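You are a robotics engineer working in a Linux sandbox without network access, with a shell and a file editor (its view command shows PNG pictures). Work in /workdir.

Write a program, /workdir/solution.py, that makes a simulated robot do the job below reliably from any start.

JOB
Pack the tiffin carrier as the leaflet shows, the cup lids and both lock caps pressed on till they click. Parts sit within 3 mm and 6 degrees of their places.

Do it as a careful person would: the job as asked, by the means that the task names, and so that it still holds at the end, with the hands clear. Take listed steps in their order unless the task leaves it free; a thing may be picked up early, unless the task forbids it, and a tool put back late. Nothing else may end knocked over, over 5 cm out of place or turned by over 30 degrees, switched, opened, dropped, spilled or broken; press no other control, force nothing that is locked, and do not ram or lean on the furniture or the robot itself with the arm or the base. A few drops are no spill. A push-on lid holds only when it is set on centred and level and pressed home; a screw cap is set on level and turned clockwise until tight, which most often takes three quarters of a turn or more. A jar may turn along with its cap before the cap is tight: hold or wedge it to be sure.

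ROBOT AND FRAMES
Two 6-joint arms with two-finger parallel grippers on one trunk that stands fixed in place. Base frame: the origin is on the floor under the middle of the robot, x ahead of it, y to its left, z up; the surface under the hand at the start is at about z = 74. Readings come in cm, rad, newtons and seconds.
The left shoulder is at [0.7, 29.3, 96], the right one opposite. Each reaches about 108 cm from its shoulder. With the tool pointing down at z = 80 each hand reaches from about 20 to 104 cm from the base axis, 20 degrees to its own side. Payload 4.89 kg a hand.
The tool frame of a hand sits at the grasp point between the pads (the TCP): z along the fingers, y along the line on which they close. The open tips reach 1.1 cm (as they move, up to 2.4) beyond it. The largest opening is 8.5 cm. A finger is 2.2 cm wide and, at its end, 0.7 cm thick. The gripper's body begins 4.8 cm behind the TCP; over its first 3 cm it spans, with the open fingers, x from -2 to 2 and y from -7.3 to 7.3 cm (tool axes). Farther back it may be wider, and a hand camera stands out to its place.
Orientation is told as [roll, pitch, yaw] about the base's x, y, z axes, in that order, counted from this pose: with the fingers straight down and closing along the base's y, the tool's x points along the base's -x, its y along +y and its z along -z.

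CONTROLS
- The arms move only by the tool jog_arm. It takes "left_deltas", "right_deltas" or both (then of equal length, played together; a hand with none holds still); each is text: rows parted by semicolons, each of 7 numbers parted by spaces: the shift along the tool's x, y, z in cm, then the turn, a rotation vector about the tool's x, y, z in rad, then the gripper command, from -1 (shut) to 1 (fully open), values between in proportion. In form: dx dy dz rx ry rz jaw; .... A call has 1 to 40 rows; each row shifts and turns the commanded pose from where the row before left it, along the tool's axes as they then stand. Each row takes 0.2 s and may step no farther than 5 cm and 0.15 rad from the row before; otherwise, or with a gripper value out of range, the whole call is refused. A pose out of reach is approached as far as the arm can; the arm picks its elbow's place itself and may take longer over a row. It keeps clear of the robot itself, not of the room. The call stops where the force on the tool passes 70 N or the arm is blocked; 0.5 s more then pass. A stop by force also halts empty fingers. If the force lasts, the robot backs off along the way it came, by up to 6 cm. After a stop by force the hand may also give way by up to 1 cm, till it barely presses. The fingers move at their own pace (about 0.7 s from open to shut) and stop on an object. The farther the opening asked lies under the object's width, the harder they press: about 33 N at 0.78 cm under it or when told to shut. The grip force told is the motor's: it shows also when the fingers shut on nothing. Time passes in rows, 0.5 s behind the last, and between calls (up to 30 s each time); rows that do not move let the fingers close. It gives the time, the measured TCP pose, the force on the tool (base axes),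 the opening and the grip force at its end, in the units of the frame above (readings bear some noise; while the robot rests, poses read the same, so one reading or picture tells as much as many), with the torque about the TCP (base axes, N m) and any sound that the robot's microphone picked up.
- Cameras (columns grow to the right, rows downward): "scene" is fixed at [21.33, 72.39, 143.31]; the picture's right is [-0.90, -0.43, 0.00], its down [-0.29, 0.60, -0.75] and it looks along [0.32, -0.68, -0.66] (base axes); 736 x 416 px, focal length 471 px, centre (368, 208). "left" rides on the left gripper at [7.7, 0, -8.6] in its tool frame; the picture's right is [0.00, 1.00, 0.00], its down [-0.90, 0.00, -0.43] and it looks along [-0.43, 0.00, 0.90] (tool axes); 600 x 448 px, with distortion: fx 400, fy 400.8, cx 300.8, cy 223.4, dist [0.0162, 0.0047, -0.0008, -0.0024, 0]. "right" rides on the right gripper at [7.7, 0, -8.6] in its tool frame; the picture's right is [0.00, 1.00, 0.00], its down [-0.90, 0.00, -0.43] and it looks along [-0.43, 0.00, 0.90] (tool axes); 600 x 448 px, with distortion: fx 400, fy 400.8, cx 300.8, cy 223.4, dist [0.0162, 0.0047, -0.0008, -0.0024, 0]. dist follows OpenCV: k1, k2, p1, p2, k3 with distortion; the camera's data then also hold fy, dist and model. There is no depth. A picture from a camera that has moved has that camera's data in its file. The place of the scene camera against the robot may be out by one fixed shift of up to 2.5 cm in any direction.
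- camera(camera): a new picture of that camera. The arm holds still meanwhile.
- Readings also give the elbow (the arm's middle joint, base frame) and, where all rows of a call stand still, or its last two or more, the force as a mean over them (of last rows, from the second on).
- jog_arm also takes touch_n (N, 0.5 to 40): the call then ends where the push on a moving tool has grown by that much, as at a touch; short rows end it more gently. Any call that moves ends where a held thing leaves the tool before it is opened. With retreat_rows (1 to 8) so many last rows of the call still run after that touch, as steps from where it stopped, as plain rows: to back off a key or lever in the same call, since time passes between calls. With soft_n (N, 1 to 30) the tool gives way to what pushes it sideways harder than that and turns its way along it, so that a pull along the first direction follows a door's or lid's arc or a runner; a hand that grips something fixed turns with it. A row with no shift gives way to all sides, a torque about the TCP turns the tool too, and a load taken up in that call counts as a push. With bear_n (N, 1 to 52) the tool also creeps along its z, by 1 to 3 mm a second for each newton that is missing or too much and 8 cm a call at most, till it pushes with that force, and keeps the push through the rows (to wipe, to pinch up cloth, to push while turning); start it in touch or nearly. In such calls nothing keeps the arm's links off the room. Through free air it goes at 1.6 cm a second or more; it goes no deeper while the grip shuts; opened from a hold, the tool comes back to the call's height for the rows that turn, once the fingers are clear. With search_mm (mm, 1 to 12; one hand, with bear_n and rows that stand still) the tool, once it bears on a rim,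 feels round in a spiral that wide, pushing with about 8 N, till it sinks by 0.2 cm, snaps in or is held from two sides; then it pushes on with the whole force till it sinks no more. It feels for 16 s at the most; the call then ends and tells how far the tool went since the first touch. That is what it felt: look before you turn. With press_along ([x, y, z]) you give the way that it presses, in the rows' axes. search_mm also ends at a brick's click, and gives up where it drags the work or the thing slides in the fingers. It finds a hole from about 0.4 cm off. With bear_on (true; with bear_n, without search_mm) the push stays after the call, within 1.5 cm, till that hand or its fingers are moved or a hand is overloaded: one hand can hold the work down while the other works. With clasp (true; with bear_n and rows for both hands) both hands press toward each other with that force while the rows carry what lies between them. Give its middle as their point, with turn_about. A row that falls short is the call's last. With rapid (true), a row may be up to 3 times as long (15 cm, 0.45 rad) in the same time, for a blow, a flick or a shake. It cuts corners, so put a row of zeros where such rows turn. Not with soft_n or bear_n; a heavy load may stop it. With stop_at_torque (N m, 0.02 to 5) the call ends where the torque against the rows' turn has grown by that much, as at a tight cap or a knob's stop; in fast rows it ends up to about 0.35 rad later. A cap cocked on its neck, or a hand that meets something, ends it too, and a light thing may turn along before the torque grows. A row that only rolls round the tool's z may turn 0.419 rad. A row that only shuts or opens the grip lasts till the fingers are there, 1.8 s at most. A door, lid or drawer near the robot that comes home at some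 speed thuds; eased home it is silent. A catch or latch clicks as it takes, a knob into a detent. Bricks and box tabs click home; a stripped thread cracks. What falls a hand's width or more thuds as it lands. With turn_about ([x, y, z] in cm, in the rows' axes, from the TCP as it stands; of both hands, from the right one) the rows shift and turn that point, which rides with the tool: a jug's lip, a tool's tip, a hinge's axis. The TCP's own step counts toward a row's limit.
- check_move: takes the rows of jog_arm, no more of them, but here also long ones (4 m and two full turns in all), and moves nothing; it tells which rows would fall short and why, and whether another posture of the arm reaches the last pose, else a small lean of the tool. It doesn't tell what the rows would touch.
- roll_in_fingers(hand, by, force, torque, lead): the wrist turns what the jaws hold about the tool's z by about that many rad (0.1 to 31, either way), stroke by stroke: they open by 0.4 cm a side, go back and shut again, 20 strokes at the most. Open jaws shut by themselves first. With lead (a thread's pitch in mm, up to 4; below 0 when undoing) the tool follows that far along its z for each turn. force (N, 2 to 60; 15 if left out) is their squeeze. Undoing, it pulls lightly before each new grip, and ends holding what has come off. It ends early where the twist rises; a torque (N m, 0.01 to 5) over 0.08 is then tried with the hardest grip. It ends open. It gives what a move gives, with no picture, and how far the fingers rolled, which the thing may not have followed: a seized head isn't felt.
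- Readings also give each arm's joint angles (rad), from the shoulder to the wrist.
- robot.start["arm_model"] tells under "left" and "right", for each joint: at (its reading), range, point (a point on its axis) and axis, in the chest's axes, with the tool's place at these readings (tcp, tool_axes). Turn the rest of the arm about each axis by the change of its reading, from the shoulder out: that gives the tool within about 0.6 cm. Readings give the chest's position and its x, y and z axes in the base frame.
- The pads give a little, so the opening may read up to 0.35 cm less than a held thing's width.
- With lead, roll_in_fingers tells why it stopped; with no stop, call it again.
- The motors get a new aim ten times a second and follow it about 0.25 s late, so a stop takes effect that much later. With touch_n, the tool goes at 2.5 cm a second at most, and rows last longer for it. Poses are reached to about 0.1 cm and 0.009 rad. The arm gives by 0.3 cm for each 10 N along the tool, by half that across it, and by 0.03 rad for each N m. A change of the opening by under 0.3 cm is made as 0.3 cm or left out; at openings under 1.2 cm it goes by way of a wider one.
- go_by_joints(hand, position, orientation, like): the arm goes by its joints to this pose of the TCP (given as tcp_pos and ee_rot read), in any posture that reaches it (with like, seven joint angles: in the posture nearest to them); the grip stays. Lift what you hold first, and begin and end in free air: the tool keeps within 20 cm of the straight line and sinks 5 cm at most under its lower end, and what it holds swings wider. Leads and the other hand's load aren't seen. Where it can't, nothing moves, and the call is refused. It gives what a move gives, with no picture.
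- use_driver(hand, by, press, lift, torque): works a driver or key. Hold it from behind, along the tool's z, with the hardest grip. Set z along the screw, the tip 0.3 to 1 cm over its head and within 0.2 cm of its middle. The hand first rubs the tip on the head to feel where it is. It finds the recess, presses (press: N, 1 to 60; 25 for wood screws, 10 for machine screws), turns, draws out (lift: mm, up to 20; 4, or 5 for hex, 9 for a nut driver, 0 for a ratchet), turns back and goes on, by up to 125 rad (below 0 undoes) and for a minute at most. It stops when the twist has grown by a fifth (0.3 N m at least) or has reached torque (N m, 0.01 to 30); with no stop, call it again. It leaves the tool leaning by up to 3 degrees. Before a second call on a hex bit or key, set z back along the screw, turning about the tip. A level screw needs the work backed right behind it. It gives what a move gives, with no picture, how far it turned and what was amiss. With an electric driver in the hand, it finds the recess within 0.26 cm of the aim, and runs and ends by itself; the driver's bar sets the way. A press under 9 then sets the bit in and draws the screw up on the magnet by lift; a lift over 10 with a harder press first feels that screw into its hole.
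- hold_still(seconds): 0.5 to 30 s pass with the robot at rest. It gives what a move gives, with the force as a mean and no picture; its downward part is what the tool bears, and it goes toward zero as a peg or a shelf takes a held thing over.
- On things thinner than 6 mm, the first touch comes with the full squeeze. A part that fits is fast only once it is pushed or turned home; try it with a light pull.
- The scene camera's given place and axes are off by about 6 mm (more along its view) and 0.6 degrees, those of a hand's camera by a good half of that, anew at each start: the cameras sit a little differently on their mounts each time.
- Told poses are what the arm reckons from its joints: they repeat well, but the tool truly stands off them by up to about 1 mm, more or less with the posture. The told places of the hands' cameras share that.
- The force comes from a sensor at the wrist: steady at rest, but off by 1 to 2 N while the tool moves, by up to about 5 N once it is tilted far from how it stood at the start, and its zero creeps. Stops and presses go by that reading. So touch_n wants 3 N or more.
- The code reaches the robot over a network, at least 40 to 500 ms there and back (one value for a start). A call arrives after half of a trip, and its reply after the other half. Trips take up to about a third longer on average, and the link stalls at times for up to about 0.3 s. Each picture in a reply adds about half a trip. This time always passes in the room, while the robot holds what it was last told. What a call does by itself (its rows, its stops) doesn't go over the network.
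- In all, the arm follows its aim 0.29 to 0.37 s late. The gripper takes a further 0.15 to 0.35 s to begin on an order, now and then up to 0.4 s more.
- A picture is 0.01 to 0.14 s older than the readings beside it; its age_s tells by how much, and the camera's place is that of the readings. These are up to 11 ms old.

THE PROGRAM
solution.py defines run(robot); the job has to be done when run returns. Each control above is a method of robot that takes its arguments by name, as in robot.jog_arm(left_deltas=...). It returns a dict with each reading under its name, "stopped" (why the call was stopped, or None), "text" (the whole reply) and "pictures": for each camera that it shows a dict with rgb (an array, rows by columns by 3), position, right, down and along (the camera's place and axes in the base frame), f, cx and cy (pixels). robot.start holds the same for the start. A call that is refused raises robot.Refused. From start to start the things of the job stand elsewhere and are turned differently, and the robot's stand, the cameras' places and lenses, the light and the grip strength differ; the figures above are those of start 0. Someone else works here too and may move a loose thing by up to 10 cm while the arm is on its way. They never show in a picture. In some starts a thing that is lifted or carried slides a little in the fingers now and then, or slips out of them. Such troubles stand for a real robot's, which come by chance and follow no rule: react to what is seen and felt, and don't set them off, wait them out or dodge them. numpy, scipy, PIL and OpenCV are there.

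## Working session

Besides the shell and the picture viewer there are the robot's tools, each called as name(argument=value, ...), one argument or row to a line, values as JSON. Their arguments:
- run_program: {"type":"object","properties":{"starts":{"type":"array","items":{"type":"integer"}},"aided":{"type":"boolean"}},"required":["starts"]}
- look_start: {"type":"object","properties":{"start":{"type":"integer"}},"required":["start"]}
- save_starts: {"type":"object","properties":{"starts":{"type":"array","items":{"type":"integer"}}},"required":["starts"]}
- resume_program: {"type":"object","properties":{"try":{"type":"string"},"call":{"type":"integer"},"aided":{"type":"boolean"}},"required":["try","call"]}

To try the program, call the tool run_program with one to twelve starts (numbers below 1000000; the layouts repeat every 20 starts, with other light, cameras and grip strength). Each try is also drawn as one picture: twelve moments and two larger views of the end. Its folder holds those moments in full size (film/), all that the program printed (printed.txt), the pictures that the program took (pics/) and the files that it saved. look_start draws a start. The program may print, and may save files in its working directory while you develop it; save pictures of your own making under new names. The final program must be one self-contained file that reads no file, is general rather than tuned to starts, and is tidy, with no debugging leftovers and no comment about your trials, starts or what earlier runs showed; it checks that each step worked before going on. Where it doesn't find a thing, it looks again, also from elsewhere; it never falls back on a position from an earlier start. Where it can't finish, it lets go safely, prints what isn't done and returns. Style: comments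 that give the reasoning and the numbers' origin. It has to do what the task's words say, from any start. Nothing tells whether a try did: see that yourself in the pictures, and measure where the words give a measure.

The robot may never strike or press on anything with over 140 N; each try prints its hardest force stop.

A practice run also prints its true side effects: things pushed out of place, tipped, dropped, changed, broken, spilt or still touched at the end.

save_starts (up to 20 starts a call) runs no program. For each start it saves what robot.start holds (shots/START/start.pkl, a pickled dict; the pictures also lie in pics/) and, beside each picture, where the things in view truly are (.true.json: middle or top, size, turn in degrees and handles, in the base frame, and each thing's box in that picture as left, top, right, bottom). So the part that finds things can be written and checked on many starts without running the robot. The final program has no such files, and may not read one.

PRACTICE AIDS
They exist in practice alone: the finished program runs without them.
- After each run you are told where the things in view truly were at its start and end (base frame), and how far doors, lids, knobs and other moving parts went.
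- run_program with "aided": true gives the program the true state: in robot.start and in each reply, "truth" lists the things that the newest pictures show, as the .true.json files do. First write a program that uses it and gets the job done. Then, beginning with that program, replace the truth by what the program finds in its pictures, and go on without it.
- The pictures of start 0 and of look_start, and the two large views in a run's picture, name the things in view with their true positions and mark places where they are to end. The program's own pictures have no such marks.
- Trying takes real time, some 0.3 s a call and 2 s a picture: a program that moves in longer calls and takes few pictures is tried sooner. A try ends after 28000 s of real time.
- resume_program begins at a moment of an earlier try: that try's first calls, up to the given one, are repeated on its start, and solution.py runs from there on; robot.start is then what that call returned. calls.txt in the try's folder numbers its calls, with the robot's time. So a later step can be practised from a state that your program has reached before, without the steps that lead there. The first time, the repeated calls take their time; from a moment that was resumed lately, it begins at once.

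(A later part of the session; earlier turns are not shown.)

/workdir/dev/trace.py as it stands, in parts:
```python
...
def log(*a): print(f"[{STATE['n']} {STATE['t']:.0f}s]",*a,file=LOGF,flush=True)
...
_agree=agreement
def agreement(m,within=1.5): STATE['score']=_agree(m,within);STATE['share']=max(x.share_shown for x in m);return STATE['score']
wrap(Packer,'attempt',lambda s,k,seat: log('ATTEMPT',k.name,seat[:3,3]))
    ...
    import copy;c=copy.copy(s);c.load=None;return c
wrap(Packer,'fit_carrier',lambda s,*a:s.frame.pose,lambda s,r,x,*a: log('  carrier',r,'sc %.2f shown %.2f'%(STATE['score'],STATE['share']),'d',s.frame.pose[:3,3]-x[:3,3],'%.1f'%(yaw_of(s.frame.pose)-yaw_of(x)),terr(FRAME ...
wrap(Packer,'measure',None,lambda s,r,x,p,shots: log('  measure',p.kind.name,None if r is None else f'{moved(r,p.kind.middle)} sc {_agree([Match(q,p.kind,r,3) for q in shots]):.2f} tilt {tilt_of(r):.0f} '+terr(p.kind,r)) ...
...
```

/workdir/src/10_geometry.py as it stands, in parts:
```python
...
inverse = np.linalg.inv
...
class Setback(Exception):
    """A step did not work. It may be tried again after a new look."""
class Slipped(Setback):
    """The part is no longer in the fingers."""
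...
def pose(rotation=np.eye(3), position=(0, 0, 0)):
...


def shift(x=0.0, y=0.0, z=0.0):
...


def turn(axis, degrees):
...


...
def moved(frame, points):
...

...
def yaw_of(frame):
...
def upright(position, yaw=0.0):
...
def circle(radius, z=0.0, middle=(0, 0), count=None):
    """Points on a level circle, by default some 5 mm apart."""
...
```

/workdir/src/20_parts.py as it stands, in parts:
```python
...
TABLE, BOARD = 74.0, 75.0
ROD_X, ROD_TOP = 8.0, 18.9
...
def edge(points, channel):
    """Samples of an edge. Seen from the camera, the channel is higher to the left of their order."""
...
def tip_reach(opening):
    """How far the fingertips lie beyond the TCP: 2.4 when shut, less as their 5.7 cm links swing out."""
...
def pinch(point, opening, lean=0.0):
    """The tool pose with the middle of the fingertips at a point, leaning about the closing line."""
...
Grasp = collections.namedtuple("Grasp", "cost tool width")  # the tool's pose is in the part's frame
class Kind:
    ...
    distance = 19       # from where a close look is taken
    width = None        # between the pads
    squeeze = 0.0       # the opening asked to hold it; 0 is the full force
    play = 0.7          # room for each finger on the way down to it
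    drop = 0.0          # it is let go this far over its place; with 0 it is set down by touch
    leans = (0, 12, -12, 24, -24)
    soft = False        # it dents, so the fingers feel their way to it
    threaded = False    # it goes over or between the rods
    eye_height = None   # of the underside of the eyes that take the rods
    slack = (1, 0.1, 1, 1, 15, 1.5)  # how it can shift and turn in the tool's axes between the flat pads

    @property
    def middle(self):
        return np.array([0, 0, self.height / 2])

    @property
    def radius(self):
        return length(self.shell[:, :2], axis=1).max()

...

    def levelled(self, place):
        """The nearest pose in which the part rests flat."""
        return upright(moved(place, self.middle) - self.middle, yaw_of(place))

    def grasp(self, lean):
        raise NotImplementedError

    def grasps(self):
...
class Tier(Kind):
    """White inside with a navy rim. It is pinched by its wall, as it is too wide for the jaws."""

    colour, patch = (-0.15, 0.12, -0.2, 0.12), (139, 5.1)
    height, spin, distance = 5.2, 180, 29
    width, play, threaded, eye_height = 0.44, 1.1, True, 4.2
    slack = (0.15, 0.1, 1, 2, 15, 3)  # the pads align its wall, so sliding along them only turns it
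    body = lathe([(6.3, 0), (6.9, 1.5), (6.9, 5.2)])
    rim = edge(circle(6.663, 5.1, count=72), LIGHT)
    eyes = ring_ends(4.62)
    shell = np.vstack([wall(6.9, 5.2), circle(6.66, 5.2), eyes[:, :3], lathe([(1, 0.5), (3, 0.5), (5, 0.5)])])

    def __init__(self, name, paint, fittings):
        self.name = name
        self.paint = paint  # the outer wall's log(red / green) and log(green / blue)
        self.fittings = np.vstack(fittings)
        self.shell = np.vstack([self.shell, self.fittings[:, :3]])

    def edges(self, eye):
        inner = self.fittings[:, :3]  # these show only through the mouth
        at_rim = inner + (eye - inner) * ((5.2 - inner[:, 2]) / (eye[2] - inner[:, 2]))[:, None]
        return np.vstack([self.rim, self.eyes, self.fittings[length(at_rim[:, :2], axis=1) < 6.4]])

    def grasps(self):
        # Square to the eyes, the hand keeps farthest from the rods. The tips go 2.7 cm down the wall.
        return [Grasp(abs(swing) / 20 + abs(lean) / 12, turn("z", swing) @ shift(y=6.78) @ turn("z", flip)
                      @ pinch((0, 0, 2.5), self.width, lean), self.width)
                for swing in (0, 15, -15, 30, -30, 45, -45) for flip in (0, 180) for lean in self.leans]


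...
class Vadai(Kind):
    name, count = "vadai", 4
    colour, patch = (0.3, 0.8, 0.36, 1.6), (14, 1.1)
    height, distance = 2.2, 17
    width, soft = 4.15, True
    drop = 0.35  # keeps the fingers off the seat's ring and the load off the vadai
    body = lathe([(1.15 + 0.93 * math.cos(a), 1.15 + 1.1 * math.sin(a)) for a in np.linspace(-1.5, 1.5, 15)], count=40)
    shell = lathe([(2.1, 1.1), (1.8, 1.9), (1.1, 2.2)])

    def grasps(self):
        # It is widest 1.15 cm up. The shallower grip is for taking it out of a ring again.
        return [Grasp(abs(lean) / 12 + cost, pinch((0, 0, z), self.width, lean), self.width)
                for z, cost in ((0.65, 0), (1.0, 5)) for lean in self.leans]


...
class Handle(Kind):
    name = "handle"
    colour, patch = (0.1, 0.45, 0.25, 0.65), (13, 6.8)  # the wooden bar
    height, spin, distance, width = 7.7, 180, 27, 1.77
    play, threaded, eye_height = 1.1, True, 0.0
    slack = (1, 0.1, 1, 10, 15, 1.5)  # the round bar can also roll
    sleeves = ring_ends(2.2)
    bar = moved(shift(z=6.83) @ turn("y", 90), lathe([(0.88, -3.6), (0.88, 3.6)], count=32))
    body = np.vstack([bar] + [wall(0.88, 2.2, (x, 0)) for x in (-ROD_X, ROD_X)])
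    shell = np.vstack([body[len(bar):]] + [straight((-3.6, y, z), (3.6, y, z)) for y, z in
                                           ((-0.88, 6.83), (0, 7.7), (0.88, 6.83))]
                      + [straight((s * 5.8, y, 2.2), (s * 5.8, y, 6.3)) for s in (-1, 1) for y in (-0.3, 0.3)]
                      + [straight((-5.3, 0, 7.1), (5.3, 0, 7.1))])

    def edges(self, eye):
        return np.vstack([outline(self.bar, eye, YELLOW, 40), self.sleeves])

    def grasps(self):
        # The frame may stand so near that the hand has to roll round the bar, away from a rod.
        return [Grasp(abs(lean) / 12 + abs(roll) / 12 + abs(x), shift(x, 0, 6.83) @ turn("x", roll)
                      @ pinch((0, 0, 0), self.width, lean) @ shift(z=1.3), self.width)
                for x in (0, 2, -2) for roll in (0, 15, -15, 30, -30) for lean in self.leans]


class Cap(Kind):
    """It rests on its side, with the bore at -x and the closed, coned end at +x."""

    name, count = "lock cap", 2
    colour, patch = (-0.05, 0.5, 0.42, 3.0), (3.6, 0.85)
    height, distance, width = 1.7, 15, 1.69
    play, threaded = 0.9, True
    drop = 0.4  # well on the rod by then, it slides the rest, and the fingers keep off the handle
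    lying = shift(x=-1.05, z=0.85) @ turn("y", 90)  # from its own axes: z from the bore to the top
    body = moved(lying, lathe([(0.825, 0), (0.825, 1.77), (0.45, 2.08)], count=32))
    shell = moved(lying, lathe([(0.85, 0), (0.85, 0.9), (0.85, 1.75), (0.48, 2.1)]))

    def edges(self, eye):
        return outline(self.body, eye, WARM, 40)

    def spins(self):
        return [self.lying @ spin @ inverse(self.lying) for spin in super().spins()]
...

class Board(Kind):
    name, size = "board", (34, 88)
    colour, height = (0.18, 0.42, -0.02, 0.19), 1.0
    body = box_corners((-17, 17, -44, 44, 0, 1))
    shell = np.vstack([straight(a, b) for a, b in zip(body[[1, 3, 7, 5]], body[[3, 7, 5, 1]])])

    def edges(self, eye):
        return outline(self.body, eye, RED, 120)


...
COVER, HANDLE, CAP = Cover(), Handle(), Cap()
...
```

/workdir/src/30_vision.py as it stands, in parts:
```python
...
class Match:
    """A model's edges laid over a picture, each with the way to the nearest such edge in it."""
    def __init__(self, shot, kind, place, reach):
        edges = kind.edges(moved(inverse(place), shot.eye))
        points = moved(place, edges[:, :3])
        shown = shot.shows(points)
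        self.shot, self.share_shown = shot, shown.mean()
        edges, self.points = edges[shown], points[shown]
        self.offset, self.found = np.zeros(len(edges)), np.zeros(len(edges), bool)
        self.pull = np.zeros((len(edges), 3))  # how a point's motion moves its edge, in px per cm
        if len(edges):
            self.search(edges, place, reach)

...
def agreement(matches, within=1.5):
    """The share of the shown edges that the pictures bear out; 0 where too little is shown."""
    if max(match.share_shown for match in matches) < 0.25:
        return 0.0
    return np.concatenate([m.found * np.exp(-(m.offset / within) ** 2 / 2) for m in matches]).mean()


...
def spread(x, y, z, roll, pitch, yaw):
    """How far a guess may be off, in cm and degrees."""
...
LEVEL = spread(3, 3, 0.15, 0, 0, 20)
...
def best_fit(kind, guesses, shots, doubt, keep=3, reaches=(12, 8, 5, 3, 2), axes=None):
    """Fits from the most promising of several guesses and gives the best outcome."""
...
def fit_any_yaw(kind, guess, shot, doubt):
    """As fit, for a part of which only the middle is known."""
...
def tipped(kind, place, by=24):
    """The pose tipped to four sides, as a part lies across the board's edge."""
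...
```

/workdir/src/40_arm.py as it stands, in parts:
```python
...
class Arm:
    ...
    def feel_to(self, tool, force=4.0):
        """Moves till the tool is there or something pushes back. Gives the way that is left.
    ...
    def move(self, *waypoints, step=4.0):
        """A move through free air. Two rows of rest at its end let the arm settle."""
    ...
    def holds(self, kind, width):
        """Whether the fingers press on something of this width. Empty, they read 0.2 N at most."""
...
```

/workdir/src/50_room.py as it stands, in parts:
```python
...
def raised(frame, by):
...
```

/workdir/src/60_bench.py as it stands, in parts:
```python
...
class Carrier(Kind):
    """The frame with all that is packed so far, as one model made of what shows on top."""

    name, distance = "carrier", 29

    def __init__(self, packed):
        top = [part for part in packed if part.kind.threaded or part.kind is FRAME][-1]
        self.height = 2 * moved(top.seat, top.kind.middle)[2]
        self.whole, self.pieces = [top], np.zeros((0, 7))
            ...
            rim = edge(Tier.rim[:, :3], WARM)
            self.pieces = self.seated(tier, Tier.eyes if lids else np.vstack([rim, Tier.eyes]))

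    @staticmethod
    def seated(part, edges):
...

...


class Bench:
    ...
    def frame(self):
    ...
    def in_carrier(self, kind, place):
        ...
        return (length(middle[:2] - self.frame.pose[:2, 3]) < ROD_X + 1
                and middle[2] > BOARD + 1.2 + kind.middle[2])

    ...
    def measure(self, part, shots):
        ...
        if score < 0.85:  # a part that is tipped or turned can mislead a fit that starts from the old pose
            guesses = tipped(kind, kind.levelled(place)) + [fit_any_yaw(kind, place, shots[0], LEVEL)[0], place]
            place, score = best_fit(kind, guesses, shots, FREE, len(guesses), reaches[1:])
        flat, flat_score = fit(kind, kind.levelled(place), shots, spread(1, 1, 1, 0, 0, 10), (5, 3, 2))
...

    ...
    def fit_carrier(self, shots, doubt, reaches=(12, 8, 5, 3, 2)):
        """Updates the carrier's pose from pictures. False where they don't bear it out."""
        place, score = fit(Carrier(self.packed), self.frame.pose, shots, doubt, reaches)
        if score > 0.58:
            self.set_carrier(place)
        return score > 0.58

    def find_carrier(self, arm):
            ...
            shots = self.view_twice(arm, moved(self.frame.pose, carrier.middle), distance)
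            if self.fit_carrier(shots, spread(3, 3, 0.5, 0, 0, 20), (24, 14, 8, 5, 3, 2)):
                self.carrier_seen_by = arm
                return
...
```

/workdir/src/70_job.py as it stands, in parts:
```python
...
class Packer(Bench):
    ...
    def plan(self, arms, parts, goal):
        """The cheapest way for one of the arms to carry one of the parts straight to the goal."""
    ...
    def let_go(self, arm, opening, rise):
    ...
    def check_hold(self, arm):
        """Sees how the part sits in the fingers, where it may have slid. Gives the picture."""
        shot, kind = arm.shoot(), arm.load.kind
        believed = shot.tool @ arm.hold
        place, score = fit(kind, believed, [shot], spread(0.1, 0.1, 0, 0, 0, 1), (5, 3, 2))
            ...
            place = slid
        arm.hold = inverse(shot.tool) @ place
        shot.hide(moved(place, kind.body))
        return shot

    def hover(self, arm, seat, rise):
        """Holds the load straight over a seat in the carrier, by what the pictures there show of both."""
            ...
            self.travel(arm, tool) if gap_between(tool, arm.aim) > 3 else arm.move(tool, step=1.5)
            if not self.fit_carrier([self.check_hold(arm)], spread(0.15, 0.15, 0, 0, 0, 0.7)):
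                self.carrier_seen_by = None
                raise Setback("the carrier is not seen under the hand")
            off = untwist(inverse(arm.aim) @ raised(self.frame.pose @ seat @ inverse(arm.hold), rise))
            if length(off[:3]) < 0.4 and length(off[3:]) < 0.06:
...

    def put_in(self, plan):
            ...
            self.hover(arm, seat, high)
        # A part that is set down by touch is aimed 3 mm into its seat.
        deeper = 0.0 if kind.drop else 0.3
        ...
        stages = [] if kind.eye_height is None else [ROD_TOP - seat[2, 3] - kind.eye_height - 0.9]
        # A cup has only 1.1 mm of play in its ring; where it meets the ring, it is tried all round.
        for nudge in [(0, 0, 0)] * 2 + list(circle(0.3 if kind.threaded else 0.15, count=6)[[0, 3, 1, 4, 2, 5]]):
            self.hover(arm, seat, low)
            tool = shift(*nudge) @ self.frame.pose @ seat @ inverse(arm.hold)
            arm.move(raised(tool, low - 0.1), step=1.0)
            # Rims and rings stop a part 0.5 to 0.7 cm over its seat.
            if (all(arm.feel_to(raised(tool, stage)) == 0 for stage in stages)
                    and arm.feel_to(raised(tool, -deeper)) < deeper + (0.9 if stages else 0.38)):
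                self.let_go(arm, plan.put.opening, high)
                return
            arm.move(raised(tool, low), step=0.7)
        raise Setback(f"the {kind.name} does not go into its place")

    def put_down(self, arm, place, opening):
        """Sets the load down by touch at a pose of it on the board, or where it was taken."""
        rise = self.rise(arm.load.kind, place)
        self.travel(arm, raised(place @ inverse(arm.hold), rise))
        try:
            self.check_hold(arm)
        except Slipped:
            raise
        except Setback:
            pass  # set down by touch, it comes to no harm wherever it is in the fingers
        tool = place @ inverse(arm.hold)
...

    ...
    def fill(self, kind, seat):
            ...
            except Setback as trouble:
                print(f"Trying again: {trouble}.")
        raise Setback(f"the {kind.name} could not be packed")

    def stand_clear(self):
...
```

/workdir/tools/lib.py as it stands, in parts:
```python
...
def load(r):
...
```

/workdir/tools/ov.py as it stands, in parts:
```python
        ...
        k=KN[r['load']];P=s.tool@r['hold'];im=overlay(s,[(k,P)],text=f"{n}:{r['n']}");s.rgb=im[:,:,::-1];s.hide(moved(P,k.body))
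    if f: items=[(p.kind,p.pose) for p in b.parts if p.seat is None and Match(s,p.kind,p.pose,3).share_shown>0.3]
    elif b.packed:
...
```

View /workdir/out/m1.png

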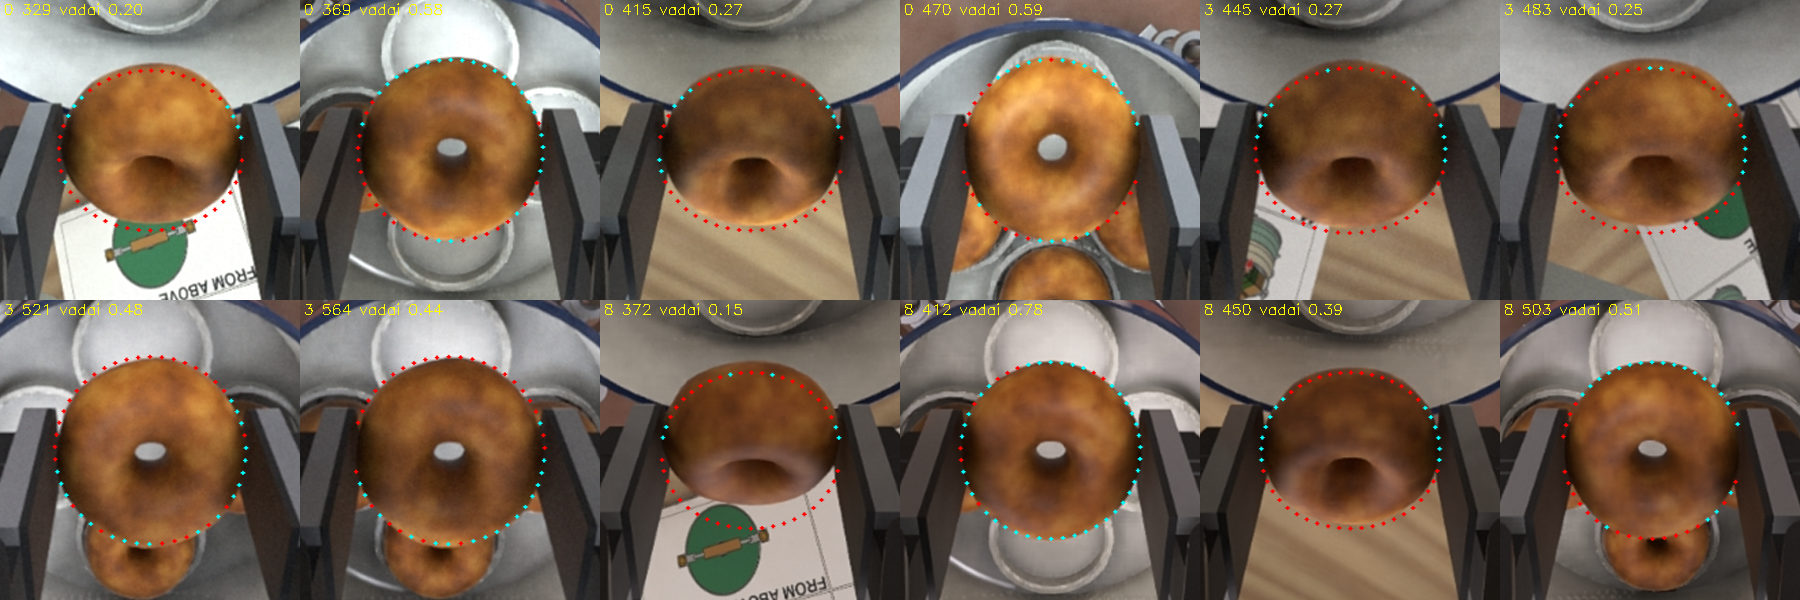

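```bash
cd /workdir && for n in 0 3 8 13; do awk '/ATTEMPT/{k=$4" "$5} /left [0-9]/{ if ($NF>0.6) printf "%s %s %s; ", $1,k,$NF}' runs/018_start$n/log.txt; echo; done
python - <<'E'
def sub(f,a,b,n=1):
    s=open(f).read();assert s.count(a)==n,(f,a,s.count(a));open(f,'w').write(s.replace(a,b))
def between(f,a,b,new):
    s=open(f).read();i=s.index(a);j=s.index(b,i);open(f,'w').write(s[:i]+new+s[j:])
P,V,A,B,J=('src/'+x for x in ('20_parts.py','30_vision.py','40_arm.py','60_bench.py','70_job.py'))
sub(P,"""    eye_height = None   # of the underside of the eyes that take the rods
    slack = (1, 0.1, 1, 1, 15, 1.5)  # how it can shift and turn in the tool's axes between the flat pads
""","""    eye = None          # where a rod enters it
    least_shown = 0.25  # the share of its edges that a picture has to show
    # How it can move between the flat pads: along them, across them and down, and about these ways.
    slack = (0.02, 0.05, 1, 1, 10, 1)
""")
sub(P,"""    width, play, threaded, eye_height = 0.44, 1.1, True, 4.2
    slack = (0.15, 0.1, 1, 2, 15, 3)""","""    width, play, threaded, eye = 0.44, 1.1, True, (ROD_X, 0, 4.2)
    slack = (0.15, 0.1, 1, 2, 10, 3)""")
sub(P,"""    play, threaded, eye_height = 1.1, True, 0.0
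    slack = (1, 0.1, 1, 10, 15, 1.5)""","""    play, threaded, eye = 1.1, True, (ROD_X, 0, 0)
    slack = (0.1, 0.1, 1, 10, 10, 1.5)""")
sub(P,"""    drop = 0.35  # keeps the fingers off the seat's ring and the load off the vadai
""","""    drop = 0.35  # keeps the fingers off the seat's ring and the load off the vadai
    slack = (0.02, 0.05, 1, 0, 0, 0)  # its outline hardly tells a tilt, and it settles flat by itself
""")
sub(P,"""    def grasp(self, lean):
        raise NotImplementedError
""","""    def other_rests(self, place):
        \"\"\"Further poses in which it may have come to rest after a fall.\"\"\"
        return []

    def grasp(self, lean):
        raise NotImplementedError
""")
sub(P,"""    height, distance, width = 1.7, 15, 1.69
    play, threaded = 0.9, True
    drop = 0.4  # well on the rod by then, it slides the rest, and the fingers keep off the handle
""","""    height, distance, width, squeeze = 1.7, 15, 1.69, 1.22
    play, threaded, eye = 0.9, True, (-1.05, 0, 0.85)
    drop = 0.25  # well on the rod by then, it slides the rest, and the fingers keep off the handle
""")
between(P,"    def levelled(self, place):\n        if place[2, 0] < 0.7","class Board(Kind)",'''    def standing(self, place):
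        return shift(*moved(place, self.middle)) @ turn("y", -90) @ shift(*-self.middle)

    def levelled(self, place):
        return super().levelled(place) if place[2, 0] < 0.7 else self.standing(place)

    def other_rests(self, place):
        return [self.standing(place)]

    def grasps(self):
        # Leaning 45 degrees toward the closed end, the tool leans as much the other way once the
        # cap stands upright. One corner of the 2.2 cm wide fingertips keeps 1.7 mm off the board,
        # the other may stand out past the bore unless the cap stands on it. Unflipped, the camera
        # looks down on the lying cap and from the side at the rod.
        found = []
        for lean, flip in itertools.product((45, 33, 57, 22, 0, 70, 90), (0, 180)):
            cos, sin = math.cos(math.radians(lean)), math.sin(math.radians(lean))
            tips = (1.1 * cos - 1.5, 0, 0.17 + 1.1 * sin) if lean < 60 else (1.1 * cos - 0.8, 0, 0.85 - cos)
            found.append(Grasp(abs(lean - 45) / 12 + flip / 90, pinch(tips, self.width, lean) @ turn("z", flip), self.width))
        # By its ends it can be taken away from a neighbour or an edge.
        return found + [Grasp(4, pinch((0, 0, 0.3), 2.1) @ turn("z", yaw), 2.1) for yaw in (90, 270)]


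''')
sub(V,"""        self.shot, self.share_shown = shot, shown.mean()
""","""        self.shot, self.enough_shown = shot, shown.mean() > kind.least_shown
""")
sub(V,"    if max(match.share_shown for match in matches) < 0.25:","    if not any(match.enough_shown for match in matches):")
sub(B,"""    name, distance = "carrier", 29
""","""    name, distance = "carrier", 29
    least_shown = 0.12  # a load hides most of it
""")
sub(B,"""            self.pieces = self.seated(tier, Tier.eyes if lids else np.vstack([rim, Tier.eyes]))
""","""            if top.kind not in (HANDLE, CAP):  # the handle's sleeves hide the eyes
                self.pieces = self.seated(tier, Tier.eyes if lids else np.vstack([rim, Tier.eyes]))
""")
sub(B,"middle[2] > BOARD + 1.2 + kind.middle[2])","middle[2] > self.frame.pose[2, 3] + 0.7 + kind.middle[2])")
sub(B,"""            guesses = tipped(kind, kind.levelled(place)) + [fit_any_yaw(kind, place, shots[0], LEVEL)[0], place]
""","""            guesses = [place, fit_any_yaw(kind, place, shots[0], LEVEL)[0],
                       *tipped(kind, kind.levelled(place)), *kind.other_rests(place)]
""")
sub(B,"""        \"\"\"Updates the carrier's pose from pictures. False where they don't bear it out.\"\"\"
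""","""        \"\"\"Updates the carrier's pose where the pictures bear it out. Gives their agreement.\"\"\"
""")
sub(B,"        return score > 0.58\n","        return score\n")
sub(B,"(24, 14, 8, 5, 3, 2)):\n                self.carrier_seen_by","(24, 14, 8, 5, 3, 2)) > 0.58:\n                self.carrier_seen_by")
between(J,"        believed = shot.tool @ arm.hold","        arm.hold = inverse(shot.tool) @ place\n",'''        pads = upright(moved(shot.tool, (0, moved(arm.hold, kind.middle)[1], tip_reach(kind.width) - 0.8)),
                       yaw_of(shot.tool @ turn("z", 90)) - 90)

        def slid(slack):
            guesses = [raised(pads @ turn("y", swing) @ inverse(pads) @ shot.tool @ arm.hold, -down)
                       for down in (0, 0.5, 1.0) for swing in {-slack[4], 0, slack[4]}]
            return best_fit(kind, guesses, [shot], spread(*slack), 3, (24, 14, 8, 5, 3, 2), pads)

        # One picture tells a tilt only to some degrees, so a tilt has to fit clearly better than none.
        place, score = slid(np.multiply(kind.slack, (1, 1, 1, 0, 0, 1)))
        tilted, tilted_score = slid(kind.slack)
        if tilted_score > score + 0.1:
            place, score = tilted, tilted_score
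        if score < 0.35:
            if arm.holds(kind, kind.width):
                raise Setback(f"the {kind.name} is not seen in the fingers")
            raise Slipped(f"the {kind.name} is not in the fingers")
''')
sub(J,"""            if not self.fit_carrier([self.check_hold(arm)], spread(0.15, 0.15, 0, 0, 0, 0.7)):
                self.carrier_seen_by = None
                raise Setback("the carrier is not seen under the hand")
""","""            shot = self.check_hold(arm)
            # A carrier that is elsewhere gives under 0.4. The cover may hide it altogether, and
            # then its place as measured before the pick has to do.
            if (self.fit_carrier([shot], spread(0.15, 0.15, 0, 0, 0, 0.7)) < 0.42
                    and Match(shot, Carrier(self.packed), self.frame.pose, 3).enough_shown):
                raise Setback("the carrier is not seen under the hand")
""")
between(J,"        # A part that is set down by touch is aimed 3 mm","    def put_down(",'''        # A cup has only 1.1 mm of play in its ring; where it meets the ring, it is tried all round.
        for nudge in [(0, 0, 0)] * 2 + list(circle(0.3 if kind.threaded else 0.15, count=6)[[0, 3, 1, 4, 2, 5]]):
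            self.hover(arm, seat, low)
            tool = shift(*nudge) @ self.frame.pose @ seat @ inverse(arm.hold)
            arm.move(raised(tool, low - 0.1), step=1.0)
            if self.lower(arm, tool, seat):
                self.let_go(arm, plan.put.opening, high)
                return
            arm.move(raised(tool, low), step=0.7)
        raise Setback(f"the {kind.name} does not go into its place")

    @staticmethod
    def lower(arm, tool, seat):
        """Takes the load down to its seat. False where something stops it on the way."""
        kind = arm.load.kind
        deeper = 0.0 if kind.drop else 0.3  # what is set down by touch is aimed a little into its seat
        if kind.eye is None:  # a rim or a ring would stop it 5 to 7 mm too high
            return arm.feel_to(raised(tool, -deeper)) < deeper + 0.38
        # Slowly over the rods' pointed tips. Once 3 mm of them are in, a firmer push lets them guide it.
        return (arm.feel_to(raised(tool, ROD_TOP - 0.9 - moved(seat, kind.eye)[2])) < 0.6
                and arm.feel_to(raised(tool, -deeper), 6.0) < deeper + 0.75)

''')
sub(J,"""                print(f"Trying again: {trouble}.")
""","""                print(f"Trying again: {trouble}.")
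                self.carrier_seen_by = None
""")
D='dev/trace.py'
sub(D,"STATE['share']=max(x.share_shown for x in m)","STATE['share']=sum(len(x.points) for x in m)")
sub(D,"log('  carrier',r,'sc %.2f shown %.2f'%(STATE['score'],STATE['share'])","log('  carrier','sc %.2f n %d'%(STATE['score'],STATE['share'])")
sub('tools/ov.py',".share_shown>0.3",".enough_shown")
E
./mk.sh dev/trace.py; cat tools/t_plan.py
```

```text
[155 cup lid 0.73; [190 cup lid 0.63; 
[187 dhal cup 0.98; [192 dhal cup 0.99; [197 dhal cup 1.15; [282 cup lid 0.68; [317 cup lid 0.69; 
[119 dhal cup 0.73; [124 dhal cup 0.68; [193 cup lid 0.76; [232 cup lid 0.80; 
[197 cup lid 0.75; [232 cup lid 0.74; 
exec(open('/workdir/tools/lib.py').read())
import json
def bench_of(n):
    f=f'/workdir/out/map_{n}.pkl';b=Packer(FakeRobot(n));K={k.name:k for k in KINDS}
    if not os.path.exists(f):
        arms,shots=survey_of(n);b.map_out(shots,(*TIERS, FRAME, COVER, LID, CUP, ROTI, VADAI, HANDLE, CAP))
        pickle.dump((b.board.pose,b.leaflet[0].pose,[(p.kind.name,p.pose) for p in b.parts]),open(f,'wb'))
    bp,lp,ps=pickle.load(open(f,'rb'));b.board.pose=bp;b.leaflet=[Part(Leaflet(),lp)];b.parts=[]
    for k,P in ps:
        k=K[k]
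        if tilt_of(P)<8 or k is CAP: P=k.levelled(P);P[2,3]=75 if (abs(moved(inverse(bp),P[:3,3])[:2])<(17,44)).all() else 74
        b.parts.append(Part(k,P))
    b.packed=b.loose(FRAME);b.frame.seat=np.eye(4);return b
if __name__=='__main__':
  for n in [int(a) for a in sys.argv[1:]]:
    b=bench_of(n);t0=time.time();o=[]
    for kind,seats in STEPS:
        for seat in seats:
            if not b.loose(kind): o.append(TN[kind.name]+':none');continue
            goal=b.goal(kind,seat) if kind is not LID else b.frame.pose@seat
            p=b.plan(b.arms,b.loose(kind),goal);s=''
            if p.cost>TOO_HARD:
                try:
                    r=b.plan_relay(p.part,goal);p.part.pose=r.put.tool@inverse(r.grasp.tool);s=f'RELAY({p.cost:.0f};{r.arm.side[0]}{r.cost:.1f})';p=b.plan(b.arms,[p.part],goal)
                except Setback: s='FAIL'
            b.carrier_seen_by=p.arm;p.part.pose=goal;p.part.seat=seat
            if kind in(LID,CAP):
                top=p.part.middle+(0,0,.8 if kind is LID else 1.05);st=[b.press_stance(a,p.part,top,2. if kind is LID else 0) for a in b.arms];s+=f'[{st[0].cost:.1f},{st[1].cost:.1f}]'
            b.packed.append(p.part);o.append(f'{TN[kind.name]}:{p.arm.side[0]}{p.cost:.1f}{s}')
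    print(n,b.frame.pose[:2,3],round(yaw_of(b.frame.pose)),' '.join(o),f'{time.time()-t0:.0f}s',flush=True)
```

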